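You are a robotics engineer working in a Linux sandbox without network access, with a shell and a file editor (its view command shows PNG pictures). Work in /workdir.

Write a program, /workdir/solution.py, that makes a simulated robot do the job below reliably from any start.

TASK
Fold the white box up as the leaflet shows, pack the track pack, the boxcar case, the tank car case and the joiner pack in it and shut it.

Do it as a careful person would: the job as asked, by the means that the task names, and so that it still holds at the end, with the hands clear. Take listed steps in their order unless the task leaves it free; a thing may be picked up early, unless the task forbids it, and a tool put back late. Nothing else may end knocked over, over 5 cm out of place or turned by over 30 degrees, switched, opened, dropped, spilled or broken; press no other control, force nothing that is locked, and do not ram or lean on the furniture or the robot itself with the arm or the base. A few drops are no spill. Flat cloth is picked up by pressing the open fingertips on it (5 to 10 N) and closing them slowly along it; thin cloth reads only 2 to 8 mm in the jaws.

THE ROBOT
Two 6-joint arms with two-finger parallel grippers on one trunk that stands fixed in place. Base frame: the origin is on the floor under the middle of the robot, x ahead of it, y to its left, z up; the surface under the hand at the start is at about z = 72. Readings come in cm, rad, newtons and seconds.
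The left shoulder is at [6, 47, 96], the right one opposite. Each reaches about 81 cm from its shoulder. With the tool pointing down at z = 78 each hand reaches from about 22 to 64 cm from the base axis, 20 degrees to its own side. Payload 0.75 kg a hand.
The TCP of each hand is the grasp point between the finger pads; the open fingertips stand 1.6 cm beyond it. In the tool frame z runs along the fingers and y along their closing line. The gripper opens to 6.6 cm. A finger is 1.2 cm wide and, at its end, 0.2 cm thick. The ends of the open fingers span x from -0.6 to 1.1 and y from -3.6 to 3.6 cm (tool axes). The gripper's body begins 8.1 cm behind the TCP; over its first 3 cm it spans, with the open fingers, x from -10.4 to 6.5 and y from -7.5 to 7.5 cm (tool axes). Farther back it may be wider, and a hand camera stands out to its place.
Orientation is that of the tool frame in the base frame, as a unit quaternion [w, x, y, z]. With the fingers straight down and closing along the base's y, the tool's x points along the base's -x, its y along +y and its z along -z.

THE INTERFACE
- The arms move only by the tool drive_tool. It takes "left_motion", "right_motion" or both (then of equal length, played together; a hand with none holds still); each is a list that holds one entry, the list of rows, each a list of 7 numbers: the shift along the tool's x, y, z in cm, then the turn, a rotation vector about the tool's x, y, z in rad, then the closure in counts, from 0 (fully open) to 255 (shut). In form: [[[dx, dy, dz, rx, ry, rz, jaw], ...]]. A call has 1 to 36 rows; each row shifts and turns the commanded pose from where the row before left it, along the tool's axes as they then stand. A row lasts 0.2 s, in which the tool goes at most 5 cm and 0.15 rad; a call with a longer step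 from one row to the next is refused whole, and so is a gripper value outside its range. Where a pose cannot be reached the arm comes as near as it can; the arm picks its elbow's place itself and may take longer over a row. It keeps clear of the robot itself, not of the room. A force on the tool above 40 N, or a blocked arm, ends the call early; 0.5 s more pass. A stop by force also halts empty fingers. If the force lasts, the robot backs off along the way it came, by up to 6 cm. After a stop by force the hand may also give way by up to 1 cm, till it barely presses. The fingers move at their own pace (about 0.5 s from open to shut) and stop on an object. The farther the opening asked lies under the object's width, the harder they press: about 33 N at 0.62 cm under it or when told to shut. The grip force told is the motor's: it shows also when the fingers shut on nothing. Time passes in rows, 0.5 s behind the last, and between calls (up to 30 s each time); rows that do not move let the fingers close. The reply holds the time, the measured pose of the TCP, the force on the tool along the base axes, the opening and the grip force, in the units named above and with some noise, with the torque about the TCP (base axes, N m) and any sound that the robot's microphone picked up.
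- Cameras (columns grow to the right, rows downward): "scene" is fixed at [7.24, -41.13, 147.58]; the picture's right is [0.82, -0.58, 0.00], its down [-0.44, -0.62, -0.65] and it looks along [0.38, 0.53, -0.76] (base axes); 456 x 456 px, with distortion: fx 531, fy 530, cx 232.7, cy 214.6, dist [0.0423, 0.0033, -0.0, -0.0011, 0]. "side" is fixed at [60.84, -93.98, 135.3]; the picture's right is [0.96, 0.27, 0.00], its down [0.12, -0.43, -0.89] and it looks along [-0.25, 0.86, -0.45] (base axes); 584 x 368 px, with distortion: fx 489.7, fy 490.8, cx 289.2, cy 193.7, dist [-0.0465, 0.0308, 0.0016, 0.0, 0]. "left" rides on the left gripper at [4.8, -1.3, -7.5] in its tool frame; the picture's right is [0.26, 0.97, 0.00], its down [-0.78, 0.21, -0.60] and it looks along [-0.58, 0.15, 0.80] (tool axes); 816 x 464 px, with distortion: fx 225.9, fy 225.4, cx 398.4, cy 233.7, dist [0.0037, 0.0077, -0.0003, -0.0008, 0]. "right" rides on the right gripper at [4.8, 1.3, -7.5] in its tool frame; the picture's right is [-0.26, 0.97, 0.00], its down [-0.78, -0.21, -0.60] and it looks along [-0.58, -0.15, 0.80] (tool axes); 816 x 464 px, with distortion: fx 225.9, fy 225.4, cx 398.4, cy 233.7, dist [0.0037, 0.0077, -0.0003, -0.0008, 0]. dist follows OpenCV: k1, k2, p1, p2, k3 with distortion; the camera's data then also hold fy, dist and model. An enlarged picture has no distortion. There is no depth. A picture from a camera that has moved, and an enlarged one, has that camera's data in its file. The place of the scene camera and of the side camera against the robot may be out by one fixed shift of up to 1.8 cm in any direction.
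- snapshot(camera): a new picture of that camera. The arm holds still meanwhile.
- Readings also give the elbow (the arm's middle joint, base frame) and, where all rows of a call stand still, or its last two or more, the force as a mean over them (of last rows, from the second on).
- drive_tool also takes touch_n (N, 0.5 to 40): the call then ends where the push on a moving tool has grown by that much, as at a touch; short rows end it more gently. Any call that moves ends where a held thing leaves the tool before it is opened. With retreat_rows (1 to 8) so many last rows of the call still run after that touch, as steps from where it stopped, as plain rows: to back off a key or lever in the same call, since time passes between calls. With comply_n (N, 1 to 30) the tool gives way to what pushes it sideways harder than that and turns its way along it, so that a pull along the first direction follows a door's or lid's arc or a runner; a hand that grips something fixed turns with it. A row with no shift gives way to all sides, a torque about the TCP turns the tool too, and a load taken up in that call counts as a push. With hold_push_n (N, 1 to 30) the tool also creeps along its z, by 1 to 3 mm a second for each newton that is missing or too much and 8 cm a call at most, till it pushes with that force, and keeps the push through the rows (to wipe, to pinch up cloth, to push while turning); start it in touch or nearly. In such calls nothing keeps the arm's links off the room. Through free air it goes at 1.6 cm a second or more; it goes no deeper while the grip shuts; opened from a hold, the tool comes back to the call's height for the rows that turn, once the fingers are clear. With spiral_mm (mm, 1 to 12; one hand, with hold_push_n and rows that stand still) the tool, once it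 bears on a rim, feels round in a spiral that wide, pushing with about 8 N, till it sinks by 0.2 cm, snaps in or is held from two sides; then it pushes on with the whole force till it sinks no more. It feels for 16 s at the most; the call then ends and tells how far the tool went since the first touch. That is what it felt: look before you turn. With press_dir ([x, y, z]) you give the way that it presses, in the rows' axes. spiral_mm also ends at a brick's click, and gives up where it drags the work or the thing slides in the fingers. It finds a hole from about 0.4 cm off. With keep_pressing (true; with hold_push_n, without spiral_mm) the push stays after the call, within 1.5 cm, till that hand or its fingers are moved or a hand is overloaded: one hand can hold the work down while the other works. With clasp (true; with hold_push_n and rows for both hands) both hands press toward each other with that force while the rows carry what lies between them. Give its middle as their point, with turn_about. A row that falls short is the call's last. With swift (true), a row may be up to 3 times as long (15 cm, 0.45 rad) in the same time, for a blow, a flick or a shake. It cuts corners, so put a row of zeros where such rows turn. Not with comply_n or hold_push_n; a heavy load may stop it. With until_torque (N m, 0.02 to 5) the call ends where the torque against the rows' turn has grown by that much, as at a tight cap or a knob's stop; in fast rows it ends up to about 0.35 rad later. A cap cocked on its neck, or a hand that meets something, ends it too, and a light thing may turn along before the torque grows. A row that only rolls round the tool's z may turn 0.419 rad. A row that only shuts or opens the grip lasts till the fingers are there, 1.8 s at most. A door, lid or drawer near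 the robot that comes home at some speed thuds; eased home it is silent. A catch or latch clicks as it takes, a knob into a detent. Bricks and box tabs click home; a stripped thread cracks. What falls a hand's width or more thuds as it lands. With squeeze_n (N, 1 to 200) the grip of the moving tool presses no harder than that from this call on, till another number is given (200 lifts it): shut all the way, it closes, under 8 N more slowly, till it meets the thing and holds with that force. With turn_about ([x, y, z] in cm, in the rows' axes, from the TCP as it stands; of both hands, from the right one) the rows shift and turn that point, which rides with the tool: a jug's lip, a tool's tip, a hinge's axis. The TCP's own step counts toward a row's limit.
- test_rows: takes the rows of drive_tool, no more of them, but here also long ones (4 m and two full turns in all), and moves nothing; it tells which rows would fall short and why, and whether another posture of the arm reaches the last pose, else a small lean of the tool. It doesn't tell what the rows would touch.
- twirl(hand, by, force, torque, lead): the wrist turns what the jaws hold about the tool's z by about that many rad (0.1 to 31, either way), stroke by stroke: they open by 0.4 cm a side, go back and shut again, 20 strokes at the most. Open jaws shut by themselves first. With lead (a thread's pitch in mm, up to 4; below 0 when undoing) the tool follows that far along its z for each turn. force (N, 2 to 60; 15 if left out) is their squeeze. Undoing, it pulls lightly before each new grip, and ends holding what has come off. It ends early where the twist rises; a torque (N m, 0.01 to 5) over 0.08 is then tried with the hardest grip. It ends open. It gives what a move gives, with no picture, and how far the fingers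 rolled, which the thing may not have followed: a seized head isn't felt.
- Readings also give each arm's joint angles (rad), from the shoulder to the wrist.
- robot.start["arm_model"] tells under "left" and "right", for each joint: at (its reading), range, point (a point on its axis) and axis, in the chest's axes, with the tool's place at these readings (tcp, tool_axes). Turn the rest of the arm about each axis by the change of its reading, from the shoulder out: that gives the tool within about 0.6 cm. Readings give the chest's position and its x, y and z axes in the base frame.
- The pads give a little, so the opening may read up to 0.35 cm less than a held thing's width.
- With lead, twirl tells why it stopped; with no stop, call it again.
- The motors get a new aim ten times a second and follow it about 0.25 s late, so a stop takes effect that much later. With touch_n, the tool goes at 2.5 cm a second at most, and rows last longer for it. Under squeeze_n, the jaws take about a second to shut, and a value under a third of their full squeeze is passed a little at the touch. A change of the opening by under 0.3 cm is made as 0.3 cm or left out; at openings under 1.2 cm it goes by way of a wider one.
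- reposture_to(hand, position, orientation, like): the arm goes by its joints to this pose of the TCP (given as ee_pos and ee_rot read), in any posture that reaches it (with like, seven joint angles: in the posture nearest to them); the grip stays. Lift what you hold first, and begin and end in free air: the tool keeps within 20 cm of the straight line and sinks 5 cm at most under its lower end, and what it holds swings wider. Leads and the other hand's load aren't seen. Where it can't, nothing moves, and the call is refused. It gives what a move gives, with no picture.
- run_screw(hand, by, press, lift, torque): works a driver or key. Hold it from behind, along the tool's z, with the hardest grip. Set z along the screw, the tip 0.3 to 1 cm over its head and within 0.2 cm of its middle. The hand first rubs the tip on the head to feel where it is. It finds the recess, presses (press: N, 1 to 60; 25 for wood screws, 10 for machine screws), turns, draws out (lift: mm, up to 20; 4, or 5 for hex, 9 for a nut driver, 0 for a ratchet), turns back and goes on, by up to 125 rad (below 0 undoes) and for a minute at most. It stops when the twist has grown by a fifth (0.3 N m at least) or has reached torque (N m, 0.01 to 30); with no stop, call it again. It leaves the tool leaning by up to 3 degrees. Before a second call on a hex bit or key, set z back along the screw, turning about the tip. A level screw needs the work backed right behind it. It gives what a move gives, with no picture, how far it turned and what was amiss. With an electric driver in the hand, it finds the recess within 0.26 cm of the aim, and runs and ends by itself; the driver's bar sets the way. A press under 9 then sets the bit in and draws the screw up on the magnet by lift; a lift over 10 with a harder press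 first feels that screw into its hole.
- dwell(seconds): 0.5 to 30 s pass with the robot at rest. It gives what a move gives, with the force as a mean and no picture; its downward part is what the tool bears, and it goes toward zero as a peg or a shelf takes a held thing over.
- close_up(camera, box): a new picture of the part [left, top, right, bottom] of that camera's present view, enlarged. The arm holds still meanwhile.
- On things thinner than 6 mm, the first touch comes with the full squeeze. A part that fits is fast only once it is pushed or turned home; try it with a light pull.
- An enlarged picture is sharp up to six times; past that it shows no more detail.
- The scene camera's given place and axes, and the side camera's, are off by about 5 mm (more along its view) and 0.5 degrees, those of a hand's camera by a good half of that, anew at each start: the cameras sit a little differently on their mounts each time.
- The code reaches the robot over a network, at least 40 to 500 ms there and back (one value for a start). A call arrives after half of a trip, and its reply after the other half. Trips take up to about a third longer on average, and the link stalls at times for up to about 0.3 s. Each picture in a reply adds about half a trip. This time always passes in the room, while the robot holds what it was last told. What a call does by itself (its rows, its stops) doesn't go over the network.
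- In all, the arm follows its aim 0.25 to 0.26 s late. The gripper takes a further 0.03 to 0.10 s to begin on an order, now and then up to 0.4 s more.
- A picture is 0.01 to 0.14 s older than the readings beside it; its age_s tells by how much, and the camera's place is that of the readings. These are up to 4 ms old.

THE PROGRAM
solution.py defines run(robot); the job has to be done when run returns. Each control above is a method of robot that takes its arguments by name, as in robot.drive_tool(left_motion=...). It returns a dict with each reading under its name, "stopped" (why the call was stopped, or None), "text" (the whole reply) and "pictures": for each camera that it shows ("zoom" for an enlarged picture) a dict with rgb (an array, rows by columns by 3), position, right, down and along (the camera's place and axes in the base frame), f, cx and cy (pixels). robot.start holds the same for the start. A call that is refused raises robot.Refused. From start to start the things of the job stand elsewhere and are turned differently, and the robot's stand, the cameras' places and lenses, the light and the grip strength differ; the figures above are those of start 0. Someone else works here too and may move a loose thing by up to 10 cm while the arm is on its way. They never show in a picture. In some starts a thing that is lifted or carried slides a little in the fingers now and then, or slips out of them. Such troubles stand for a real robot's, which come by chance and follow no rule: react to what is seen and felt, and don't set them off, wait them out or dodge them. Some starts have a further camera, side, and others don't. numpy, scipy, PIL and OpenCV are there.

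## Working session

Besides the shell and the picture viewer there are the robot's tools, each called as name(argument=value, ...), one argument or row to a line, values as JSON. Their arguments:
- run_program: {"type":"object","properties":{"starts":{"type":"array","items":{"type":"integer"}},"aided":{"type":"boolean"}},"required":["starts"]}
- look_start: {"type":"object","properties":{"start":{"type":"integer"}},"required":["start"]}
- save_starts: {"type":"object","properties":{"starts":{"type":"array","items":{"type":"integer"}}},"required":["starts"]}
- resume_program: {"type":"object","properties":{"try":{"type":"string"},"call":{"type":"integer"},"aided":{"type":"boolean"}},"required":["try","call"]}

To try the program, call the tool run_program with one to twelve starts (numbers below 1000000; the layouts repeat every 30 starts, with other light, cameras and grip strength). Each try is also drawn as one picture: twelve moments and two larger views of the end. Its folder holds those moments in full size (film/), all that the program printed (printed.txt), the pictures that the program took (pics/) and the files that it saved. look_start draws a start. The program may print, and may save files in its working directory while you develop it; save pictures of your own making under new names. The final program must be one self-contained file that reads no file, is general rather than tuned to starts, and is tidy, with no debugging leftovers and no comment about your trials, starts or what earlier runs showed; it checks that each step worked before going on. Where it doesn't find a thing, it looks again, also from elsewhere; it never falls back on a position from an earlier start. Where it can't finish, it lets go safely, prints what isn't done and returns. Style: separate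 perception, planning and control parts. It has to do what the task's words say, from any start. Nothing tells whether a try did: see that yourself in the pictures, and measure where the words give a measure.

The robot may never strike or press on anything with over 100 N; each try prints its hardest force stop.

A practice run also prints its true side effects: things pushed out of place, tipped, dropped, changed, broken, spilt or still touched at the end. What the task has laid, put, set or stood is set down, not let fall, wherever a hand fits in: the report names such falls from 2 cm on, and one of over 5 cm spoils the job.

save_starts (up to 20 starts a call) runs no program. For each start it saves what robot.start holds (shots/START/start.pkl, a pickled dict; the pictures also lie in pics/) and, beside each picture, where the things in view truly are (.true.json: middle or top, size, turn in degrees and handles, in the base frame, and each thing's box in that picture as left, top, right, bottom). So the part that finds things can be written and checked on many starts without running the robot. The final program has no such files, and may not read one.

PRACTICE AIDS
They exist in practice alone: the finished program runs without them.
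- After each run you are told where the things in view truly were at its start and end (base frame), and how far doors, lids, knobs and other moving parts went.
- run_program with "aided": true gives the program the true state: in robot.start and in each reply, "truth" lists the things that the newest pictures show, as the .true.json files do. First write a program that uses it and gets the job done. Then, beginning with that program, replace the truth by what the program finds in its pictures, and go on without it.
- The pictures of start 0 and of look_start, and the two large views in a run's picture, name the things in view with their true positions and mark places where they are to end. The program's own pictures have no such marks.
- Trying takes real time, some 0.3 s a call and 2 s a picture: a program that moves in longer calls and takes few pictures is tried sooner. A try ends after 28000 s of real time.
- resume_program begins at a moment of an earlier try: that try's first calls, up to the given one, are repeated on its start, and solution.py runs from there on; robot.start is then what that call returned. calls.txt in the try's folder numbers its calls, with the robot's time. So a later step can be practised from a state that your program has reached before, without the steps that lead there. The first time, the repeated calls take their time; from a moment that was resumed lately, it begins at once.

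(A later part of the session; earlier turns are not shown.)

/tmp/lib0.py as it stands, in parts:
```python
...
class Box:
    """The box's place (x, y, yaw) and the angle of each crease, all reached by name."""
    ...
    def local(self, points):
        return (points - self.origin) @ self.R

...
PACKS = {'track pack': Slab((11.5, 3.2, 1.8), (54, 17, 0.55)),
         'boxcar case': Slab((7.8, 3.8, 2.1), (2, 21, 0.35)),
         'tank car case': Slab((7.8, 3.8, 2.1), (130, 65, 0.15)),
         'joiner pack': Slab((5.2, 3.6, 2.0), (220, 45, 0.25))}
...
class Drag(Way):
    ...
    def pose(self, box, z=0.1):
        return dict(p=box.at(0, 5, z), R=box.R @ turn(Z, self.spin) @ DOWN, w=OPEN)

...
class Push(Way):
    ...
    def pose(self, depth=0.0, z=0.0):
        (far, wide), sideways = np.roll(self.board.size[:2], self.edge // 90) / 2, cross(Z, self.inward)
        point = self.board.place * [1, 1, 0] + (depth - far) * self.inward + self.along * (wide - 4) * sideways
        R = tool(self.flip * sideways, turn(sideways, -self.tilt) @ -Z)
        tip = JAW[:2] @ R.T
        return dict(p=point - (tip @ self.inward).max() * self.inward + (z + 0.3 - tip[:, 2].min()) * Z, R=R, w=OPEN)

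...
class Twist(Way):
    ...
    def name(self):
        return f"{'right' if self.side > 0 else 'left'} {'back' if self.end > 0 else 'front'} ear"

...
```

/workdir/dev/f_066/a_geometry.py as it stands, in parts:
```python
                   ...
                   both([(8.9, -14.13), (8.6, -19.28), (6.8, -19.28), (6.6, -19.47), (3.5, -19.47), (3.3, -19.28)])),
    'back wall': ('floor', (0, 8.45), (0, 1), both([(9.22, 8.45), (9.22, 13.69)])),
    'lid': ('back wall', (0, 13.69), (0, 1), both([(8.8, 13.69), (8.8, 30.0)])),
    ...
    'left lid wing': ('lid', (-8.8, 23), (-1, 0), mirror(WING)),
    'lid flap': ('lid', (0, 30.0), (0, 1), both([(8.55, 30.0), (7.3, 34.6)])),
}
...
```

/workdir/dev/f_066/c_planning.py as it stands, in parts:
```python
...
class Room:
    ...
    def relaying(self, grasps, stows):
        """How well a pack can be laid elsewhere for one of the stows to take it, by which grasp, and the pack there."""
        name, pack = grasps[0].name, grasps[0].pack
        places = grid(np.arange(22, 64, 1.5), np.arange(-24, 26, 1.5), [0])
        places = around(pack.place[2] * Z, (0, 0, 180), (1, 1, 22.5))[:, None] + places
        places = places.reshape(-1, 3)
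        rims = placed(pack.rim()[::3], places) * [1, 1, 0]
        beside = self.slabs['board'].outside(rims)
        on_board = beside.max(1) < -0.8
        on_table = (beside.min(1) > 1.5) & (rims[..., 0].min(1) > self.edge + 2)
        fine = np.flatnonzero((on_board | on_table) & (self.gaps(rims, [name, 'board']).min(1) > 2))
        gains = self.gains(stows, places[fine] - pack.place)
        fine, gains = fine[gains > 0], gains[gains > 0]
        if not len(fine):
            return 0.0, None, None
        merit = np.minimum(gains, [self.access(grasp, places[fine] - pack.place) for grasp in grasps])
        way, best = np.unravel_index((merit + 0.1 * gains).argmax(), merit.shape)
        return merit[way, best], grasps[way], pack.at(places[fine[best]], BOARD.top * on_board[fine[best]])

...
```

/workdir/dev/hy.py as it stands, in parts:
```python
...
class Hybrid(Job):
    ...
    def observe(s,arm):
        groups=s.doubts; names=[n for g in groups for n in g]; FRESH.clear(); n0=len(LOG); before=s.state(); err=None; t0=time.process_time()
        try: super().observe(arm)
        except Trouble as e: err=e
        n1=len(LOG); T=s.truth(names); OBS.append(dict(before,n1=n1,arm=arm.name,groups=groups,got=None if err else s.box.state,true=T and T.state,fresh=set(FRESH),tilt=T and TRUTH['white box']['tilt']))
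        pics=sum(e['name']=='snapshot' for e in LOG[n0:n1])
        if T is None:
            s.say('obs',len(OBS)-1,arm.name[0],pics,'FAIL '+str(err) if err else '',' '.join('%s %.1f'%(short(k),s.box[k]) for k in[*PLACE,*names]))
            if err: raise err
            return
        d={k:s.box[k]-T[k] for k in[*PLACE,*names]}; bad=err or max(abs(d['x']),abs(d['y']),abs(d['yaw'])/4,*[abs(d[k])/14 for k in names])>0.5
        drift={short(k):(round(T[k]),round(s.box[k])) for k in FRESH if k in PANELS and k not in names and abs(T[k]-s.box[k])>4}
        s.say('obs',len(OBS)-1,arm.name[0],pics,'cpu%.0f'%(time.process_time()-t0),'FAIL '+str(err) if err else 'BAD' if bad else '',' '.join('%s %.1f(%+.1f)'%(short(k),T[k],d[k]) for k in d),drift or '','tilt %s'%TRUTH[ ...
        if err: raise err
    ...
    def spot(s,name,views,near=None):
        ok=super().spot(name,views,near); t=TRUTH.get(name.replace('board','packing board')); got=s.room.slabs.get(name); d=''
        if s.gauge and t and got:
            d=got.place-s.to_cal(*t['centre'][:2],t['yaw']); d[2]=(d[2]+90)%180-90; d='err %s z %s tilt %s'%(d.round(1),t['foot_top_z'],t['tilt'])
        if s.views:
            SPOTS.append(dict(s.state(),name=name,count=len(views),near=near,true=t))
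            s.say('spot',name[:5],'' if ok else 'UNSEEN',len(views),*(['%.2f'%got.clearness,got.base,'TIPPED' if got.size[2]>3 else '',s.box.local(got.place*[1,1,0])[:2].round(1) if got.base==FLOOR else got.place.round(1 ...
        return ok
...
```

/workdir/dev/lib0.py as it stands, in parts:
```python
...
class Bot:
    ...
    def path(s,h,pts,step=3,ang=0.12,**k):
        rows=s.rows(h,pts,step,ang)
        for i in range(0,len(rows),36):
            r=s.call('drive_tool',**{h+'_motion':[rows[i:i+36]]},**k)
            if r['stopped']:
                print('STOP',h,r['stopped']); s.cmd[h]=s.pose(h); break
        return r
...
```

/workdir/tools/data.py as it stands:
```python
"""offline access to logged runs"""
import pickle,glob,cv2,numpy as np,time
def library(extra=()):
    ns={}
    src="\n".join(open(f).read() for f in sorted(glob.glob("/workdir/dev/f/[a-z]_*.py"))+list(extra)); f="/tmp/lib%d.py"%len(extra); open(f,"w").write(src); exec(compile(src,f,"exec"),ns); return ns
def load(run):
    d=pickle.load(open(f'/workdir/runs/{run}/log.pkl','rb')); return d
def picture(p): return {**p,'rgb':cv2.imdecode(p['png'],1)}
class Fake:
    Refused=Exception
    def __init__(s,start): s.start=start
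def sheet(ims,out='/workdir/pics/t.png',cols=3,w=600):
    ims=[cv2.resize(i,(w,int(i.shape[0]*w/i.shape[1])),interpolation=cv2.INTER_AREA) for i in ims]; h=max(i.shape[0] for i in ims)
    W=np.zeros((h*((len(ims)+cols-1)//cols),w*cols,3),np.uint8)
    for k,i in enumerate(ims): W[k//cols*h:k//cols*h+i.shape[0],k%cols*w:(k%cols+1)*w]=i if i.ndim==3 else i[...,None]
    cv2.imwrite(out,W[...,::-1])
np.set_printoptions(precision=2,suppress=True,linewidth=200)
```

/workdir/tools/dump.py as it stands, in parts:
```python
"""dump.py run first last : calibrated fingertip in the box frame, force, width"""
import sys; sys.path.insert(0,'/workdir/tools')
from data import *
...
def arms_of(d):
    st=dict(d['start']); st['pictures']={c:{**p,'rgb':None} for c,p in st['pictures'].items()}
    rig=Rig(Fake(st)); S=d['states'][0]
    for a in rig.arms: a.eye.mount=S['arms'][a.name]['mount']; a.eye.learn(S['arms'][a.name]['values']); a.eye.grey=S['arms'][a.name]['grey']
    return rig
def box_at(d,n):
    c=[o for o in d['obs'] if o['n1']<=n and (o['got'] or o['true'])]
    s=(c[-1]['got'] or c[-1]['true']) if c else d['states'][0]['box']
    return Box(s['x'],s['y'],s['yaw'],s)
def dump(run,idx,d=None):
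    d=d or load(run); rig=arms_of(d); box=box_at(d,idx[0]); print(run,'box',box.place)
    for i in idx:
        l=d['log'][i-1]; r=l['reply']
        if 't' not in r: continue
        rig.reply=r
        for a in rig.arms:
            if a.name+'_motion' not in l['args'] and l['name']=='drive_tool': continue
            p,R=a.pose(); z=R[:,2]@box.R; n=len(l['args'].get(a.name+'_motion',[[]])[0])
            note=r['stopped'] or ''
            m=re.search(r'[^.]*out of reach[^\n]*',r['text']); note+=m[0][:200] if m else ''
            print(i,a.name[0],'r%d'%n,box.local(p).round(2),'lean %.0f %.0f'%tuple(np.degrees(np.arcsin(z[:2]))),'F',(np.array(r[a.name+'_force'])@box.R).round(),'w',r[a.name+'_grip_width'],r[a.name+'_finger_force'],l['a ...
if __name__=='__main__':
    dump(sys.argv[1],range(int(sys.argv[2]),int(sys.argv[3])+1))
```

```bash
cd /workdir; cat > tools/ptrace.py <<'EOF'
"""ptrace.py run first last : fingertip in the box frame + true packs in the true box frame, when they change"""
import sys; sys.path.insert(0,'/workdir/tools')
from dump import *
def ptrace(run,a,b,d=None):
    d=d or load(run); rig=arms_of(d); box=box_at(d,a); T={}; last={}
    for i,l in enumerate(d['log'][:b],1):
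        r=l['reply']; now={t['name'].replace('white box ',''):t for t in r.get('truth') or []}; T.update(now)
        if i<a-1 or 't' not in r: continue
        if i==a-1 or not last: B0=Box(*T['white box']['centre'][:2],T['white box']['yaw'])
        B=Box(*T['white box']['centre'][:2],T['white box']['yaw'])
        cur={'box':(*B0.local(B.origin)[:2].round(1).tolist(),B['yaw']-B0['yaw'])}
        for n in PACKS:
            if n in T: cur[n[:3]]=(*B.local(np.r_[T[n]['centre'][:2],0])[:2].round(1).tolist(),round(T[n]['foot_top_z'][0]-72,1),(T[n]['yaw']-B['yaw'])%180,T[n]['tilt'])
        ch=' '.join('%s%s'%(k,str(v).replace(' ','')) for k,v in cur.items() if k not in last or np.abs(np.subtract(v,last[k])*[1,1,1,.1,.1][:len(v)]).max()>0.15)
        for k,v in cur.items():
            if k not in last or np.abs(np.subtract(v,last[k])*[1,1,1,.1,.1][:len(v)]).max()>0.15: last[k]=v
        rig.reply=r
        for arm in rig.arms:
            if arm.name+'_motion' in l['args']:
                p,R=arm.pose(); z=R[:,2]@box.R
                print(i,arm.name[0],box.local(p).round(1),'ln %.0f %.0f x%+.0f'%(*np.degrees(np.arcsin(z[:2])),np.sign((R[:,0]@box.R)[1])),'w',r[arm.name+'_grip_width'],'g%.0f'%r[arm.name+'_finger_force'],ch,(r['stopped'] or '')[:50])
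if __name__=='__main__':
    ptrace(sys.argv[1],int(sys.argv[2]),int(sys.argv[3]))
EOF
export OMP_NUM_THREADS=1; python3 tools/ptrace.py 066_start68 790 802; echo; python3 tools/ptrace.py 066_start88 735 746; echo; python3 tools/ptrace.py 066_start72 860 870;echo; python3 tools/ptrace.py 066_start65 895 905
```

```text
789 r [ 16.  -20.6   1.6] ln 6 29 x+1 w 6.02 g0 box(0.2,-2.3,0.2,90.0,0) tra(-4.8,-0.1,0.2,90.0,0) tan(16.3,-20.6,0.6,77.0,0) joi(2.5,-18.3,0.6,75.0,0) 
790 r [ 16.1 -20.8   1.3] ln 7 29 x+1 w 3.71 g20  
791 r [ 15.9 -20.7   2.5] ln 6 29 x+1 w 3.71 g19 tan(16.2,-20.5,1.8,77.0,1) 
792 r [ 4.9 -2.3 11.8] ln -0 30 x+1 w 3.71 g19 tan(5.0,-2.1,11.0,91.0,0) 
793 r [ 4.9 -2.2  7.8] ln -0 30 x+1 w 3.71 g19 tan(5.1,-1.9,7.0,91.0,0) 
794 r [ 5.  -2.5  7.6] ln -0 30 x+1 w 3.71 g19 tan(5.1,-2.3,6.8,91.0,0) 
795 r [ 5.1 -2.4  7.8] ln -0 30 x+1 w 3.71 g19 tan(5.3,-2.2,7.0,90.0,0) 
796 r [ 5.  -2.1  2. ] ln 0 30 x+1 w 3.71 g19 tan(5.0,-1.9,1.2,89.0,0) joi(2.0,-18.3,0.6,74.0,0) 
797 r [ 5.  -2.   1.9] ln 0 31 x+1 w 3.71 g20 tan(5.0,-1.8,1.0,90.0,1) 
798 r [ 5.  -2.1  1.8] ln 0 31 x+1 w 3.71 g19  
799 r [ 5.1 -2.3  1.1] ln -0 30 x+1 w 3.71 g19 box(0.0,-2.2,0.2,89.0,0) tan(4.9,-2.2,0.3,88.0,0) joi(1.5,-18.4,0.6,73.0,0) 
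800 r [ 5.2 -2.3  0.8] ln 0 30 x+1 w 4.38 g0 box(-1.3,-1.6,0.2,87.0,0) tra(-5.0,0.1,0.2,89.0,0) tan(4.6,-2.1,0.2,88.0,0) joi(1.0,-17.9,0.6,73.0,0) 
801 r [ 5.1 -4.2  8.8] ln -1 29 x+1 w 4.38 g0 joi(1.7,-17.3,0.6,75.0,0) 

734 r [ 5.7 -3.  11.8] ln -0 29 x+1 w 3.71 g19 box(0.4,-2.2,0.2,89.0,0) tra(-4.5,0.0,0.2,90.0,0) tan(5.8,-3.1,10.9,91.0,1) joi(21.2,-19.4,0.6,104.0,0) 
735 r [ 5.4 -2.3 11.9] ln 0 30 x+1 w 3.71 g19 tan(5.6,-2.4,10.9,91.0,0) 
736 r [ 5.4 -2.2  8. ] ln 0 30 x+1 w 3.71 g20 tan(5.6,-2.4,7.1,90.0,0) 
737 r [ 5.2 -2.3  7.8] ln -0 30 x+1 w 3.71 g19 tan(5.4,-2.4,6.8,90.0,1) 
738 r [ 5.4 -2.4  7.6] ln 0 30 x+1 w 3.71 g20 tan(5.5,-2.6,6.7,90.0,0) 
739 r [ 5.3 -2.5  1.6] ln -0 30 x+1 w 3.71 g19 box(0.2,-2.2,0.2,89.0,0) tan(4.9,-2.7,0.6,88.0,1) joi(20.1,-20.0,0.6,102.0,0) 
740 r [ 5.4 -2.4  1.5] ln 0 30 x+1 w 3.71 g20  
741 r [ 5.4 -2.2  1.6] ln 0 30 x+1 w 3.71 g19 tan(4.9,-2.4,0.6,88.0,0) 
742 r [ 5.5 -2.3  1.2] ln 0 30 x+1 w 3.71 g19 tan(5.0,-2.4,0.3,88.0,0) 
743 r [ 5.5 -2.1  1.1] ln 0 31 x+1 w 4.39 g0 box(-1.2,-1.7,0.2,87.0,0) tra(-4.8,0.0,0.2,89.0,0) tan(4.5,-2.5,0.2,87.0,0) joi(19.1,-20.2,0.6,101.0,0) 
744 r [ 5.3 -4.   9. ] ln -0 30 x+1 w 4.39 g0 joi(19.6,-19.7,0.6,102.0,0) 
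746 r [-4.8  3.6 30.5] ln 13 42 x+1 w 6.59 g0  

859 r [-2.4 -2.5 10.5] ln 5 25 x+1 w 3.1 g19 box(-1.4,-2.2,0.2,85.0,0) tra(-1.5,-4.4,8.0,122.0,22) tan(4.3,-2.2,0.2,89.0,0) joi(5.0,-15.9,0.0,175.0,0) 
860 r [-5.5 -0.3 11.1] ln 1 29 x+1 w 3.1 g20 tra(-4.6,-2.3,10.1,92.0,2) 
861 r [-5.6 -0.3  7.7] ln 1 30 x+1 w 3.1 g19 tra(-4.6,-2.3,6.7,91.0,1) 
862 r [-6.  -0.2  7.5] ln -0 30 x+1 w 3.1 g20 tra(-5.1,-2.3,6.5,93.0,1) 
863 r [-6.  -0.1  7.6] ln -0 30 x+1 w 3.1 g19 tra(-5.1,-2.3,6.7,93.0,1) 
864 r [-5.6  0.6  3.1] ln 1 31 x+1 w 3.1 g19 tra(-4.8,-1.2,2.2,91.0,1) joi(4.8,-15.7,0.0,174.0,0) 
865 r [-5.7  0.8  2.9] ln 1 32 x+1 w 3.14 g20 box(-1.3,-2.0,0.2,86.0,0) tra(-4.7,-1.1,2.0,92.0,4) joi(5.0,-15.7,0.0,175.0,0) 
866 r [-5.8  0.8  2.9] ln 1 32 x+1 w 3.14 g20 box(-1.4,-2.0,0.2,86.0,4) 
867 r [-5.7  0.9  2.7] ln 1 32 x+1 w 3.2 g22 box(-1.3,-2.0,0.2,85.0,0) tra(-4.8,-1.1,1.7,92.0,7) 
868 r [-5.5  0.8  2.4] ln 1 32 x+1 w 3.93 g0 box(-1.1,-2.0,0.2,85.0,0) tra(-5.0,-1.1,0.2,86.0,0) 
869 r [-6.6 -2.7  6.7] ln -1 27 x+1 w 3.93 g0 box(-1.7,-3.8,0.2,85.0,0) tra(-5.1,-0.8,0.2,86.0,0) tan(4.5,-1.9,0.2,89.0,0) joi(5.1,-14.4,0.0,174.0,0) 

894 l [ 11.1 -16.8   1.8] ln 11 -28 x+1 w 3.7 g24 box(11.5,-16.9,0.6,111.0,0) tra(-4.9,0.0,0.2,89.0,0) tan(3.9,-2.8,0.2,89.0,0) joi(-8.0,-23.1,0.6,13.0,0) 
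895 l [ 10.8 -16.3   2.1] ln 10 -27 x+1 w 3.7 g24 box(11.0,-16.4,0.8,111.0,1) 
896 l [ 1.7 -5.6 11.7] ln 1 -30 x+1 w 3.7 g24 box(1.8,-5.7,10.5,92.0,1) 
897 l [-0.7 -2.4 11.7] ln -0 -30 x+1 w 3.7 g24 box(-0.7,-2.5,10.4,90.0,1) 
898 l [-0.6 -2.2  7.9] ln 0 -30 x+1 w 3.7 g23 box(-0.5,-2.4,6.6,90.0,0) 
899 l [-0.8 -2.2  7.7] ln -0 -29 x+1 w 3.7 g24 box(-0.7,-2.3,6.4,89.0,1) 
900 l [-0.6 -2.5  7.9] ln -0 -30 x+1 w 3.7 g24 box(-0.5,-2.6,6.6,89.0,0) 
901 l [-0.6 -2.3  1.5] ln 0 -30 x+1 w 3.7 g24 box(-0.5,-2.5,0.3,89.0,0) 
902 l [-0.3 -2.6  1.4] ln 0 -30 x+1 w 3.7 g24 box(-0.3,-2.8,0.2,89.0,0) tan(4.3,-3.1,0.2,89.0,0) 
903 l [-0.3 -2.4  0.9] ln 0 -30 x+1 w 4.39 g0 tra(-5.1,0.0,0.2,89.0,0) tan(6.0,-3.4,0.2,72.0,0) 
904 l [-0.6 -0.7  9.3] ln -0 -30 x+1 w 4.39 g0  
```

```bash
cd /workdir; cat > tools/gape.py <<'EOF'
import sys,glob,re,os; sys.path.insert(0,'/workdir/tools')
from data import *
for run in sorted(glob.glob('/workdir/runs/06[346]_start*')):
    if not os.path.exists(run+'/log.pkl'): continue
    d=load(os.path.basename(run)); T={}; out=[]; on=False; seq=[]
    for i,l in enumerate(d['log'],1):
        r=l['reply']; T.update({t['name'].replace('white box ',''):t for t in r.get('truth') or []})
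        if l['tag'] and 'shut' in l['tag']:
            seq.append((i,l['name'],[k[0] for k in l['args'] if k.endswith('motion')],T['back wall']['now'],T['lid']['now'],T['lid flap']['now'],T['white box']['centre'][:2],T['white box']['yaw']))
    if not seq: continue
    dw=[k for k,s in enumerate(seq) if s[1]=='dwell']
    if not dw: print(run[-12:],'no dwell'); continue
    k=dw[0]; j=k-1
    while seq[j][2]!=['l']: j-=1
    s=seq[j+1]; part=seq[j+1:k]
    g=lambda s:180-s[3]-s[4]
    clear=min(16.4*np.sin(np.radians(g(x)))-4.5*np.sin(np.radians(x[5]-g(x))) for x in part[:int(np.argmax([x[5] for x in part]))+1])
    top=max(part,key=lambda x:x[5])
    print(run[-11:],s[6],s[7],'gape0 %.1f'%g(s),'min clear %.2f'%clear,'tuck max %.0f at gape %.0f'%(top[5],g(top)),'moved',np.round(np.subtract(seq[k][6],s[6]),1),'end',seq[min(k+4,len(seq)-1)][3:6])
EOF
OMP_NUM_THREADS=1 python3 tools/gape.py
```

```text
/063_start0 [32.6, 5.8] -4.0 gape0 19.3 min clear -0.10 tuck max 121 at gape 15 moved [-0.1 -0.1] end (89.3, 92.7, 87.5)
063_start13 [35.4, 12.6] -12.0 gape0 17.9 min clear -0.33 tuck max 121 at gape 14 moved [-0.1 -0.1] end (87.8, 93.3, 86.6)
063_start15 [38.1, 0.8] -10.0 gape0 20.8 min clear -1.04 tuck max 108 at gape 12 moved [0.1 0.5] end (87.8, 93.2, 86.7)
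063_start18 [29.2, 13.7] 0.0 gape0 21.1 min clear -0.38 tuck max 109 at gape 14 moved [0.1 0.1] end (87.8, 94.1, 85.8)
063_start20 [31.9, 12.9] -6.0 gape0 19.2 min clear -0.04 tuck max 124 at gape 15 moved [-0.2 -0.2] end (87.8, 93.3, 86.6)
063_start24 [36.8, 1.6] -15.0 gape0 18.5 min clear -0.30 tuck max 120 at gape 14 moved [0. 0.] end (88.6, 93.6, 86.4)
/063_start9 [31.9, 10.0] -1.0 gape0 21.0 min clear 0.14 tuck max 116 at gape 16 moved [0. 0.] end (87.8, 94.3, 85.6)
064_start32 [29.5, 14.8] 1.0 gape0 21.1 min clear -0.68 tuck max 113 at gape 13 moved [-0.1  0.1] end (87.8, 94.1, 85.8)
064_start37 [40.5, 3.3] -4.0 gape0 19.3 min clear -0.67 tuck max 112 at gape 13 moved [-0.2 -0.1] end (87.9, 93.9, 86.0)
064_start51 [29.2, 8.0] -5.0 gape0 20.7 min clear -0.64 tuck max 104 at gape 14 moved [0.1 0.4] end (87.8, 94.1, 85.8)
066_start65 [38.0, 11.9] 6.0 gape0 21.4 min clear -0.71 tuck max 114 at gape 13 moved [0.1 0. ] end (87.4, 87.1, 90.5)
066_start68 [40.0, 2.7] -10.0 gape0 17.2 min clear -0.67 tuck max 77 at gape 12 moved [0.2 1. ] end (83.8, 59.7, 43.1)
066_start72 [33.3, 11.3] -2.0 gape0 19.3 min clear -0.62 tuck max 119 at gape 13 moved [0.1 0.1] end (87.4, 87.3, 91.2)
066_start76 [38.0, 12.7] 6.0 gape0 22.5 min clear -0.28 tuck max 115 at gape 15 moved [0.1 0.3] end (87.8, 94.3, 85.6)
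066_start77 [33.1, 11.0] 2.0 gape0 19.7 min clear -0.52 tuck max 116 at gape 14 moved [-0.1 -0.1] end (88.7, 93.5, 86.5)
066_start82 [38.6, 11.9] 0.0 gape0 20.0 min clear -0.37 tuck max 115 at gape 14 moved [-0.2 -0.1] end (88.3, 93.8, 86.1)
066_start88 [40.2, 3.6] -8.0 gape0 16.6 min clear -0.89 tuck max 74 at gape 11 moved [-1.1  0.6] end (84.1, 61.0, 50.1)
```

```bash
cd /workdir; cat > tools/kick.py <<'EOF'
import sys,glob,os; sys.path.insert(0,'/workdir/tools')
from dump import *
for run in sorted(glob.glob('/workdir/runs/06[346]_start*')):
    if not os.path.exists(run+'/log.pkl'): continue
    d=load(os.path.basename(run)); T={}; prevT={}; g={'left':0,'right':0}; w0={}
    for i,l in enumerate(d['log'],1):
        r=l['reply']; prevT=dict(T); T.update({t['name'].replace('white box ',''):t for t in r.get('truth') or []})
        if 't' not in r: continue
        for a in g:
            f=r[a+'_finger_force']; w=r[a+'_grip_width']
            if l['tag'] and 'pack the' in l['tag'] and g[a]>10 and f<3 and 2.5<w0[a]<5.5:
                def loc(T):
                    B=Box(*T['white box']['centre'][:2],T['white box']['yaw'])
                    return B,{n:np.r_[B.local(np.r_[T[n]['centre'][:2],0])[:2],(T[n]['yaw']-B['yaw'])%180] for n in PACKS if n in T and np.abs(B.local(np.r_[T[n]['centre'][:2],0])[:2]).max()<8}
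                B0,P0=loc(prevT); B1,P1=loc(T); tip=B0.local(np.array(r[a+'_ee_pos']))
                R=Rotation.from_quat(np.roll(r[a+'_ee_rot'],-1)).as_matrix()
                if P0 and np.abs(tip[:2]).max()<9.5:
                    rows=[round(x[6]) for x in l['args'][a+'_motion'][0]]
                    print(run[-11:].strip('/'),i,a[0],'ln%+.0f'%np.degrees(np.arcsin((R[:,2]@B0.R)[1])),'w %.2f>%.2f'%(w0[a],w),'B%+.1f%+.1f'%tuple(B0.local(B1.origin)[:2]),' '.join('%s %.1f,%.1f'%(n[:2],*P0[n][:2])+('>%+.1f%+.1f'%tuple((P1[n]-P0[n])[:2]) if n in P1 and np.abs(P1[n]-P0[n])[:2].max()>0.19 else '') for n in P0))
            g[a]=f; w0[a]=w
EOF
OMP_NUM_THREADS=1 python3 tools/kick.py
```

```text
064_start32 813 r ln+33 w 3.09>3.79 B-0.2-0.1 tr -4.9,0.2>+0.4+0.1
064_start32 844 l ln+15 w 3.71>4.40 B+0.0+0.0 tr -4.5,0.2 bo 0.1,-3.1
064_start32 874 r ln+33 w 3.83>4.52 B+0.5-0.3 tr -4.6,0.2>-0.2+0.2 bo 0.0,-3.3>-1.3+0.4 ta 4.8,-2.4>-0.5+0.1
064_start32 928 r ln+33 w 5.02>5.71 B+0.0+0.0 tr -4.9,0.5 bo -1.2,-2.8 ta 4.2,-2.3 jo 2.3,4.7
064_start37 752 r ln+31 w 3.11>3.82 B-0.1-0.1 tr -4.8,0.1
064_start37 781 r ln+30 w 3.71>4.41 B+0.0+0.0 tr -4.6,0.1 bo 0.0,-2.4
064_start37 835 r ln+30 w 5.04>5.74 B+0.0+0.0 tr -4.5,0.0 bo 0.2,-2.5 jo 2.7,4.5
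064_start37 864 r ln+30 w 3.80>4.50 B+0.2-0.2 tr -4.6,0.1 bo -0.0,-2.6>-1.0+0.3 ta 4.8,-2.5>-0.2+0.0 jo 2.5,4.5
064_start46 954 l ln-29 w 3.70>4.47 B-0.5+0.0 bo -5.0,-3.8>+0.6-0.1
064_start51 839 r ln+15 w 3.12>3.79 B+0.0+0.0 tr -4.7,-0.1
064_start51 868 r ln+30 w 3.86>4.56 B+0.5-0.8 tr -4.8,-0.2 ta 4.8,-2.7>-0.4+0.2
064_start51 924 r ln+30 w 5.09>5.81 B+0.0+0.0 tr -4.9,-0.0 ta 4.3,-2.5 jo 2.5,4.3
064_start51 968 r ln+15 w 3.84>4.56 B+0.0+0.0 tr -4.9,-0.0 bo -0.2,-2.2>+0.2+0.0 ta 4.5,-2.3>+1.4+0.2 jo 2.5,4.3
064_start59 792 l ln-0 w 5.06>5.74 B+0.0+0.0 jo 2.2,4.2
064_start59 845 r ln+31 w 3.85>4.55 B+0.0+0.0 bo 0.1,-2.5 jo 2.2,4.2
064_start59 901 r ln+13 w 3.70>4.42 B+0.1+0.1 bo 0.0,-3.1>-2.6-0.1 ta 4.9,-2.2>-0.4-0.2 jo 1.8,4.4
064_start59 930 l ln-31 w 3.12>4.11 B+0.0+0.0 tr -4.7,-0.5>-1.1+0.1 bo -2.4,-3.2>+0.4-0.0 ta 4.4,-2.4 jo 1.8,4.5
066_start65 816 r ln+31 w 3.10>3.80 B-0.2-0.2 tr -4.9,0.0>+0.3-0.0
066_start65 848 l ln-29 w 3.70>4.40 B+0.6+0.0 tr -4.7,0.1>-0.2-0.1 ta 4.6,-2.8>-0.7-0.0
066_start65 903 l ln-29 w 3.70>4.39 B+0.0+0.0 tr -4.9,0.0>-0.2+0.0 bo -0.3,-2.8 ta 4.3,-3.1>+1.7-0.4
066_start65 931 l ln+31 w 5.04>5.74 B+0.0+0.0 tr -5.2,0.0 bo -0.3,-2.8 ta 6.0,-3.4 jo 2.5,4.9
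066_start68 740 r ln+17 w 3.10>3.81 B-0.1-0.0 tr -4.8,-0.1
066_start68 770 r ln+17 w 3.71>4.42 B+0.0+0.0 tr -4.8,-0.1 bo 0.2,-2.3
066_start68 800 r ln+31 w 3.71>4.38 B+0.5-0.4 tr -4.8,-0.1 bo 0.0,-2.2>-1.3+0.6 ta 4.9,-2.2>-0.2+0.2
066_start68 827 r ln+32 w 5.06>5.76 B+0.0+0.0 tr -5.0,0.1 bo -1.3,-1.6 ta 4.5,-2.0 jo 2.5,5.4
066_start72 783 r ln+15 w 3.70>4.39 B+0.0+0.0 bo 0.0,-2.3
066_start72 814 r ln+30 w 3.70>4.42 B+0.3-0.2 bo -0.1,-2.3>-1.2+0.2 ta 4.8,-2.2>-0.3+0.1
066_start72 868 r ln+33 w 3.20>3.93 B+0.0+0.0 tr -4.8,-1.1>-0.2-0.0 bo -1.3,-2.0>+0.2+0.0 ta 4.4,-2.1
066_start72 900 l ln+13 w 5.05>5.78 B+0.0+0.0 tr -5.1,-0.8 bo -1.7,-3.8 ta 4.5,-1.9 jo 2.1,4.9
066_start76 1081 r ln+31 w 3.15>3.85 B-0.3-0.2 tr -5.0,0.3>+0.2-0.0
066_start76 1108 r ln+30 w 3.72>4.38 B+0.0+0.0 tr -4.8,0.4 bo -0.0,-4.2>+0.1+0.5
066_start76 1162 l ln-29 w 3.70>4.40 B+0.7-0.0 tr -4.9,0.4>-0.4-0.1 bo -0.0,-3.5>-1.1-0.2 ta 4.8,-2.2>-0.5+0.1
066_start76 1230 l ln+34 w 5.06>5.76 B+0.0+0.0 tr -5.3,0.3 bo -1.1,-3.7 ta 4.2,-2.1 jo 2.5,3.5
066_start77 1347 r ln+29 w 3.11>3.82 B+0.0+0.1 tr -3.7,-2.0
066_start77 1376 r ln+15 w 3.11>3.82 B-0.3-0.1 tr -5.0,0.6>+0.2-0.1
066_start77 1407 r ln+15 w 3.71>4.41 B+0.0+0.0 tr -4.8,0.5 bo -0.0,-2.0
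066_start77 1438 r ln+29 w 3.76>4.46 B+0.5-0.2 tr -4.8,0.5>-0.3+0.2 bo -0.1,-2.1>-1.3+0.5 ta 4.7,-2.5>-0.5+0.1
066_start77 1511 l ln+30 w 5.04>5.76 B+0.7-0.2 tr -5.1,0.6 bo -1.4,-1.6>-0.2-0.6 ta 4.2,-2.4>-0.2+0.0 jo 4.0,4.2>-0.5+0.1
066_start82 849 r ln+28 w 3.12>3.80 B-0.4-0.2 tr -4.9,0.0>+0.3+0.1
066_start82 877 r ln+28 w 3.72>4.42 B-0.1+0.0 tr -4.6,0.1>-0.2+0.0 bo 0.3,-2.3
066_start82 934 l ln-31 w 3.70>4.40 B+0.8+0.2 tr -4.8,0.1>-0.2-0.1 bo 0.2,-2.3>-1.2-0.4 ta 4.9,-2.6>-0.7-0.1
066_start82 1034 l ln+28 w 5.06>5.76 B+0.0+0.0 tr -5.0,0.0 bo -1.2,-2.6 ta 4.1,-2.7 jo 2.7,4.6
066_start88 683 r ln+16 w 3.10>3.82 B+0.0+0.0 tr -4.5,0.0
066_start88 713 r ln+16 w 3.71>4.43 B+0.0+0.0 tr -4.5,0.0 bo 0.4,-2.2
066_start88 743 r ln+32 w 3.71>4.39 B+0.5-0.1 tr -4.5,-0.0>-0.3+0.0 bo 0.3,-2.2>-1.5+0.5 ta 5.0,-2.4>-0.5-0.0
066_start88 775 r ln+32 w 5.04>5.76 B+0.0+0.0 tr -4.8,0.0 bo -1.2,-1.7 ta 4.5,-2.6 jo 2.6,5.4
```

```bash
cd /workdir; export OMP_NUM_THREADS=1; sed -i "s/cur={'box':/cur={'B':/" tools/ptrace.py; for s in 72 77 82; do grep -nE "carry|RELAY|RAKE|TROUBLE" runs/066_start$s/diag.txt | awk '/carry|RELAY|RAKE|jaws/' | cut -c1-110; echo; done; python3 tools/ptrace.py 066_start72 852 860; echo; python3 tools/ptrace.py 066_start82 974 983
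```

```text
76:#742 t2182 carry track pack right 30 0 1.8 1.8 [-5.  0.]
78:#753 t2215 TROUBLE Trouble('the track pack is not in the jaws') ['fill:2365', 'advance:2336', 'stow:2307', 
86:#764 t2255 carry boxcar case right 15 0 1.7 1.0 [-0.15 -2.35]
93:#793 t2326 carry tank car case right 30 0 2.2 1.3 [ 4.92 -2.32]
100:#824 t2393 RELAY joiner pack right 30 0 1.4 [37.  -3.  -6.9] 0.0
106:#848 t2456 carry track pack right 30 0 2.2 2.0 [-6.06 -0.04]
113:#878 t2520 carry joiner pack left 15 0 1.9 1.9 [2.4  5.07]

150:#1326 t3978 carry track pack right 30 0 1.8 1.8 [-5.  0.]
157:#1357 t4050 carry track pack right 15 0 1.8 0.9 [-5.  0.]
164:#1386 t4098 carry boxcar case right 15 0 1.7 1.5 [ 0.03 -2.3 ]
171:#1417 t4166 carry tank car case right 30 0 2.2 1.7 [ 4.99 -2.34]
178:#1448 t4237 carry joiner pack left 30 8 0.9 0.9 [4.3  4.65]
180:#1459 t4273 TROUBLE Trouble('the joiner pack is not in the jaws') ['fill:2365', 'advance:2336', 'stow:2307
188:#1471 t4308 RELAY joiner pack right 30 0 1.6 [40.   -7.5  23.25] 0.0
194:#1491 t4346 carry joiner pack left 30 0 0.9 0.9 [4.45 4.63]

106:#832 t2535 carry track pack right 30 0 1.6 1.3 [-5.  0.]
113:#859 t2597 carry boxcar case right 30 0 1.5 1.0 [ 0.2  -2.36]
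120:#888 t2677 RELAY tank car case right 30 0 2.2 [ 43.    -6.   114.88] 0.6
126:#913 t2748 carry tank car case left -30 0 1.7 1.7 [ 5.24 -2.34]
133:#945 t2850 RAKE joiner pack right [ 62.28 -11.31  67.9 ] [47.28 -3.81 67.9 ]
139:#957 t2886 RAKE joiner pack right [ 60.84 -10.59  67.26] [45.84 -4.59 67.26]
145:#969 t2918 RELAY joiner pack right 30 8 0.6 [ 43.    -6.   202.22] 0.6
147:#982 t2961 TROUBLE Trouble('the joiner pack is not in the jaws') ['fill:2365', 'advance:2336', 'carry:2553
155:#994 t3012 RELAY joiner pack right 30 8 1.3 [41.5  -7.5  29.64] 0.6
161:#1016 t3067 carry joiner pack left 30 0 1.6 1.6 [2.4 4.5]

851 r [ 17.4 -18.    5. ] ln 31 0 x-1 w 5.54 g0 B(0.0,0.0,0.0) tra(17.1,-18.6,0.6,0.0,0) box(-1.5,-2.0,0.2,85.0,0) tan(4.3,-2.1,0.2,89.0,0) joi(3.6,-14.3,0.0,172.0,0) 
852 r [ 17.1 -18.2   4.2] ln 30 -0 x-1 w 5.54 g0  
853 r [ 16.8 -18.3   3.8] ln 30 0 x-1 w 5.54 g0  
854 r [ 16.7 -18.2   1.6] ln 29 -0 x-1 w 5.54 g0  
855 r [ 16.9 -18.2   1.7] ln 30 -0 x-1 w 5.54 g0  
856 r [ 16.8 -18.5   1.5] ln 30 -1 x-1 w 5.54 g0  
857 r [ 17.  -18.3   1.4] ln 30 0 x-1 w 3.1 g19  
858 r [ 16.7 -18.5   2.3] ln 30 -0 x-1 w 3.1 g19 tra(16.9,-18.8,1.5,179.0,1) 
859 r [-2.4 -2.5 10.5] ln 5 25 x+1 w 3.1 g19 B(-0.6,1.8,-3.0) tra(-1.5,-4.4,8.0,122.0,22) box(-1.4,-2.2,0.2,85.0,0) joi(5.0,-15.9,0.0,175.0,0) 
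860 r [-5.5 -0.3 11.1] ln 1 29 x+1 w 3.1 g20 tra(-4.6,-2.3,10.1,92.0,2) 

973 r [ 21.  -22.5   5.2] ln 31 -5 x-1 w 6.6 g0 B(0.0,0.0,0.0) tra(-5.0,0.0,0.2,92.0,0) box(-1.2,-2.6,0.2,95.0,0) tan(4.1,-2.7,0.2,94.0,0) joi(20.6,-22.7,0.6,67.0,0) 
974 r [ 20.9 -22.4   4.7] ln 31 -4 x-1 w 6.6 g0  
975 r [ 20.5 -23.    3.9] ln 30 -5 x-1 w 6.6 g0  
976 r [ 20.5 -22.8   2. ] ln 31 -5 x-1 w 6.6 g0  
977 r [ 20.4 -22.7   1.5] ln 30 -5 x-1 w 6.6 g0  
978 r [ 20.2 -22.8   1.4] ln 30 -5 x-1 w 6.6 g0  
979 r [ 20.4 -22.6   1.4] ln 31 -5 x-1 w 5.2 g18  
980 r [ 20.  -22.9   2. ] ln 30 -6 x-1 w 5.2 g18 joi(20.2,-23.1,1.1,67.0,2) 
981 r [ 19.4 -23.   10.5] ln 27 -5 x-1 w 2.76 g0 joi(19.0,-23.1,0.6,74.0,0) stopped in row 7 (right hand): the held thing left
982 r [  3.8 -18.2  12.2] ln -17 25 x+1 w 0.0 g0  
983 r [  5.9 -21.2  18.1] ln -17 25 x+1 w 2.0 g0  
```

```bash
cd /workdir; export OMP_NUM_THREADS=1; python3 tools/ptrace.py 066_start72 748 754; echo;  python3 tools/ptrace.py 066_start77 1332 1348; echo; python3 tools/ptrace.py 066_start77 1454 1460; echo; python3 tools/ptrace.py 066_start76 1096 1109; echo; python3 tools/ptrace.py 066_start76 1226 1299 | grep -E 'joi|tan|box|tra' | cut -c1-150; grep -E 'joine' runs/066_start76/diag.txt | tail -3
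```

```text
747 r [ 16.2 -21.6   4.2] ln 30 0 x-1 w 5.54 g0 B(0.0,0.0,0.0) tra(17.8,-19.5,0.6,0.0,0) box(15.6,-35.9,0.6,1.0,0) tan(15.9,-29.0,0.6,174.0,0) joi(16.3,-15.0,0.6,172.0,0) 
748 r [ 15.9 -21.7   3.9] ln 30 -0 x-1 w 5.54 g0  
749 r [ 16.  -21.5   2.4] ln 31 1 x-1 w 5.48 g0  
750 r [ 16.1 -21.4   2.4] ln 30 0 x-1 w 5.48 g0  
751 r [ 16.2 -21.3   2.4] ln 31 0 x-1 w 5.48 g0 tra(18.0,-19.3,0.6,0.0,0) 
752 r [ 16.2 -20.6   2.4] ln 31 2 x-1 w 0.07 g4  
753 r [ 15.9 -22.4   1.9] ln 29 -1 x-1 w 0.0 g0  
754 r [ 12.4 -22.2   7.4] ln 29 -1 x+1 w 2.01 g0  

1331 r [ 20.  -16.4   4.2] ln 30 4 x+1 w 5.54 g0 B(0.0,0.0,0.0) tra(20.0,-16.4,0.6,9.0,0) box(21.8,-30.3,0.6,10.0,0) tan(20.9,-23.3,0.6,3.0,0) joi(19.0,-9.4,0.6,1.0,0) 
1332 r [ 19.9 -16.3   3.9] ln 30 4 x+1 w 5.54 g0  
1333 r [ 19.8 -16.3   1.8] ln 30 4 x+1 w 5.54 g0  
1334 r [ 19.8 -16.4   1.5] ln 30 4 x+1 w 5.54 g0  
1335 r [ 19.7 -16.5   1.6] ln 29 4 x+1 w 5.54 g0  
1336 r [ 20.  -16.2   1.8] ln 30 5 x+1 w 3.11 g19  
1337 r [ 19.6 -16.7   2.1] ln 29 4 x+1 w 3.11 g19 tra(19.5,-16.8,0.9,9.0,1) 
1338 r [-1.  -2.2 10.6] ln 5 26 x+1 w 3.11 g19 B(-1.1,2.4,-1.0) tra(0.5,-5.0,7.7,128.0,26) box(23.5,-32.3,0.6,11.0,0) tan(22.4,-25.3,0.6,4.0,0) joi(20.3,-11.4,0.6,2.0,0) 
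1339 r [-5.2 -0.3 11.1] ln -0 29 x+1 w 3.11 g19 tra(-4.0,-3.3,9.8,91.0,2) 
1340 r [-5.2 -0.2  7.8] ln 0 30 x+1 w 3.11 g20 tra(-3.9,-3.2,6.5,92.0,1) 
1341 r [-5.  -0.1  7.7] ln 0 30 x+1 w 3.11 g18  
1342 r [-5.1 -0.   7.9] ln -0 30 x+1 w 3.11 g19 tra(-3.8,-3.0,6.6,92.0,1) 
1343 r [-4.4  0.8  3.6] ln 1 32 x+1 w 3.11 g19 B(-1.0,2.4,-2.0) tra(-3.3,-2.5,0.2,91.0,26) box(23.9,-31.9,0.6,12.0,0) tan(22.8,-24.9,0.6,5.0,0) joi(20.4,-11.1,0.6,3.0,0) 
1344 r [-4.9 -0.   1.3] ln -0 30 x+1 w 3.11 g19 B(-1.2,1.5,0.0) tra(-3.7,-2.0,0.2,90.0,0) box(23.0,-31.8,0.6,10.0,0) tan(22.1,-24.8,0.6,3.0,0) joi(20.2,-10.9,0.6,1.0,0) 
1345 r [-5.  -0.1  1.2] ln -0 30 x+1 w 3.11 g19  
1346 r [-4.9  0.2  1.3] ln -0 30 x+1 w 3.11 g19 B(-1.1,1.7,0.0) box(22.9,-32.0,0.6,10.0,0) tan(22.0,-25.0,0.6,3.0,0) joi(20.1,-11.1,0.6,1.0,0) 
1347 r [-4.9 -0.   0.4] ln -0 30 x+1 w 3.82 g0  
1348 r [-5.3 -2.1  7.8] ln -1 28 x+1 w 3.82 g0 B(-1.5,0.6,1.0) box(22.8,-31.3,0.6,9.0,0) tan(22.0,-24.3,0.6,2.0,0) joi(20.3,-10.4,0.6,0.0,0) 

1454 l [ 19.7 -10.3   5. ] ln 7 -31 x-1 w 6.61 g0 B(0.0,0.0,0.0) tra(-5.1,0.7,0.2,88.0,0) box(-1.4,-1.5,0.2,85.0,0) tan(4.2,-2.4,0.2,91.0,0) joi(20.6,-20.1,0.6,179.0,0) 
1455 l [ 19.4 -10.1   4. ] ln 6 -30 x-1 w 6.61 g0  
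1456 l [ 19.5 -10.1   3.9] ln 6 -30 x-1 w 6.61 g0  
1457 l [ 19.5 -10.    1.8] ln 6 -30 x-1 w 6.61 g0  
1458 l [ 19.7 -10.    1.4] ln 6 -30 x-1 w 0.0 g5  
1459 l [19.4 -9.8  2.1] ln 6 -30 x-1 w 0.0 g5  
1460 l [18.8 -6.5  8.2] ln 6 -30 x-1 w 2.0 g0  

1095 r [  3.  -18.7   3.9] ln 1 30 x-1 w 5.96 g0 B(0.0,0.0,0.0) tra(-4.8,0.4,0.2,91.0,0) box(2.9,-21.5,0.6,89.0,0) tan(10.1,-19.0,0.6,82.0,0) joi(24.1,-19.8,0.6,80.0,0) 
1096 r [  3.1 -18.6   1.9] ln 2 30 x-1 w 5.96 g0  
1097 r [  2.9 -18.6   1.7] ln 1 30 x-1 w 5.96 g0  
1098 r [  3.2 -18.5   1.4] ln 2 30 x-1 w 3.72 g20  
1099 r [  2.7 -18.7   2.4] ln 0 30 x-1 w 3.72 g19 box(2.6,-21.6,1.5,89.0,1) 
1100 r [-0.1 -2.5 11.8] ln 0 30 x-1 w 3.72 g19 box(-0.1,-5.4,11.0,91.0,0) 
1101 r [-0.1 -2.4  8.1] ln 0 30 x-1 w 3.72 g19 box(-0.1,-5.4,7.3,91.0,0) 
1102 r [-0.2 -2.4  7.8] ln -0 30 x-1 w 3.72 g19 box(-0.2,-5.3,7.0,91.0,0) 
1103 r [-0.3 -2.2  7.9] ln -0 30 x-1 w 3.72 g20  
1104 r [ 0.1 -2.   2.1] ln 1 31 x-1 w 3.72 g19 box(0.1,-4.4,0.7,90.0,38) 
1105 r [-0.1 -2.1  1.8] ln -0 30 x-1 w 3.72 g19 B(-0.0,-0.1,-1.0) box(-0.0,-4.4,0.4,91.0,40) tan(10.4,-18.7,0.6,83.0,0) joi(24.4,-19.3,0.6,81.0,0) 
1106 r [-0.1 -2.3  1.6] ln 0 30 x-1 w 3.72 g19 box(-0.0,-4.4,0.2,91.0,41) 
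1107 r [-0.  -2.1  1.6] ln 0 31 x-1 w 3.72 g20 box(-0.0,-4.2,0.2,91.0,41) 
1108 r [ 0.1 -2.4  0.8] ln 0 30 x-1 w 4.38 g0 box(0.1,-3.7,0.2,90.0,0) 
1109 r [-0.6 -4.1  8.4] ln -1 29 x-1 w 4.4 g0 B(-0.5,-1.0,-1.0) box(0.0,-3.5,0.2,90.0,0) tan(10.9,-17.8,0.6,83.0,0) joi(24.9,-18.4,0.6,81.0,0) 

1225 l [2.5 5.  7.8] ln 0 30 x-1 w 5.06 g18 B(0.0,0.0,0.0) tra(-5.3,0.3,0.2,91.0,0) box(-1.1,-3.7,0.2,100.0,0) tan(4.2,-2.1,0.2,93.0,0) joi(2.6,3.6,6.
1226 l [2.6 4.7 1.7] ln 0 30 x-1 w 5.06 g19 joi(2.7,3.4,0.7,0.0,91) 
1227 l [2.6 4.7 1.5] ln 1 30 x-1 w 5.06 g19 joi(2.6,3.4,0.6,179.0,91) 
1228 l [2.3 4.9 1.5] ln -0 30 x-1 w 5.06 g19 joi(2.4,3.6,0.6,0.0,90) 
1229 l [2.4 4.8 1.1] ln 0 30 x-1 w 5.06 g19 joi(2.5,3.5,0.2,0.0,91) 
1243 l [8.2 6.5 3.1] ln -0 -0 x+1 w 0.09 g33 B(-0.4,1.7,6.0) joi(2.5,3.4,0.2,179.0,90) 
1244 l [8.  6.9 3.2] ln -0 0 x+1 w 0.09 g33 B(-0.5,2.0,6.0) joi(2.4,3.5,0.3,0.0,90) 
1263 l [ 0.2 -1.8  9.1] ln 3 -29 x-1 w 0.0 g24 B(-0.3,2.1,7.0) joi(2.4,3.4,0.2,179.0,90) 
1265 l [-1.3  9.   6.6] ln 1 -8 x-1 w 6.6 g0 B(-0.1,1.7,6.0) tra(-5.3,0.6,0.2,92.0,0) box(-1.1,-3.3,0.2,100.0,0) tan(4.3,-1.7,0.2,93.0,0) joi(2.3,3.7,
1273 r [ 0.4 -4.   8.6] ln 10 15 x-1 w 4.93 g0 B(-0.1,2.0,7.0) joi(2.5,3.6,0.2,179.0,90) 
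1276 r [ 0.2 -3.5  9.3] ln 10 24 x-1 w 4.27 g0 B(0.0,2.1,6.0) joi(2.3,3.7,0.2,0.0,90) 
1278 r [ 0.1 -3.3  9.5] ln 10 24 x-1 w 4.27 g1 tan(4.1,-1.7,0.2,93.0,0) joi(2.3,3.7,0.2,179.0,90) 
1279 r [ 0.1 -3.2  8.5] ln 8 34 x+1 w 3.5 g1 B(-0.1,2.2,5.0) tan(4.3,-1.8,0.2,93.0,0) joi(2.3,3.7,0.2,0.0,90) 
1280 r [ 0.2 -3.1  8.8] ln 9 34 x+1 w 3.5 g2 B(0.0,2.2,6.0) joi(2.4,3.7,0.2,179.0,90) 
1281 r [ 0.1 -3.   8.9] ln 9 34 x+1 w 3.5 g0 B(0.0,2.2,5.0) joi(2.3,3.7,0.2,0.0,90) 
1283 r [-0.  -3.2  7.9] ln 8 38 x+1 w 3.5 g2 joi(2.4,3.7,0.2,179.0,90) 
1284 r [ 0.  -3.2  7.8] ln 8 38 x+1 w 3.48 g0 joi(2.3,3.7,0.2,0.0,90) 
#1209 t3471 carry joiner pack left 30 0 1.1 1.1 [2.4  4.83]
#1214 t3498 spot joine  1 0.47 0.6  [48.  -4.8 13.4] err [ 0.9 -1.1  2.7] z [72.6, 76.2] tilt 90
#1236 t3537 spot joine  3 0.43 0.16  [1.8 4.3] err [-0.6  0.6  1.8] z [72.2, 75.8] tilt 90
```

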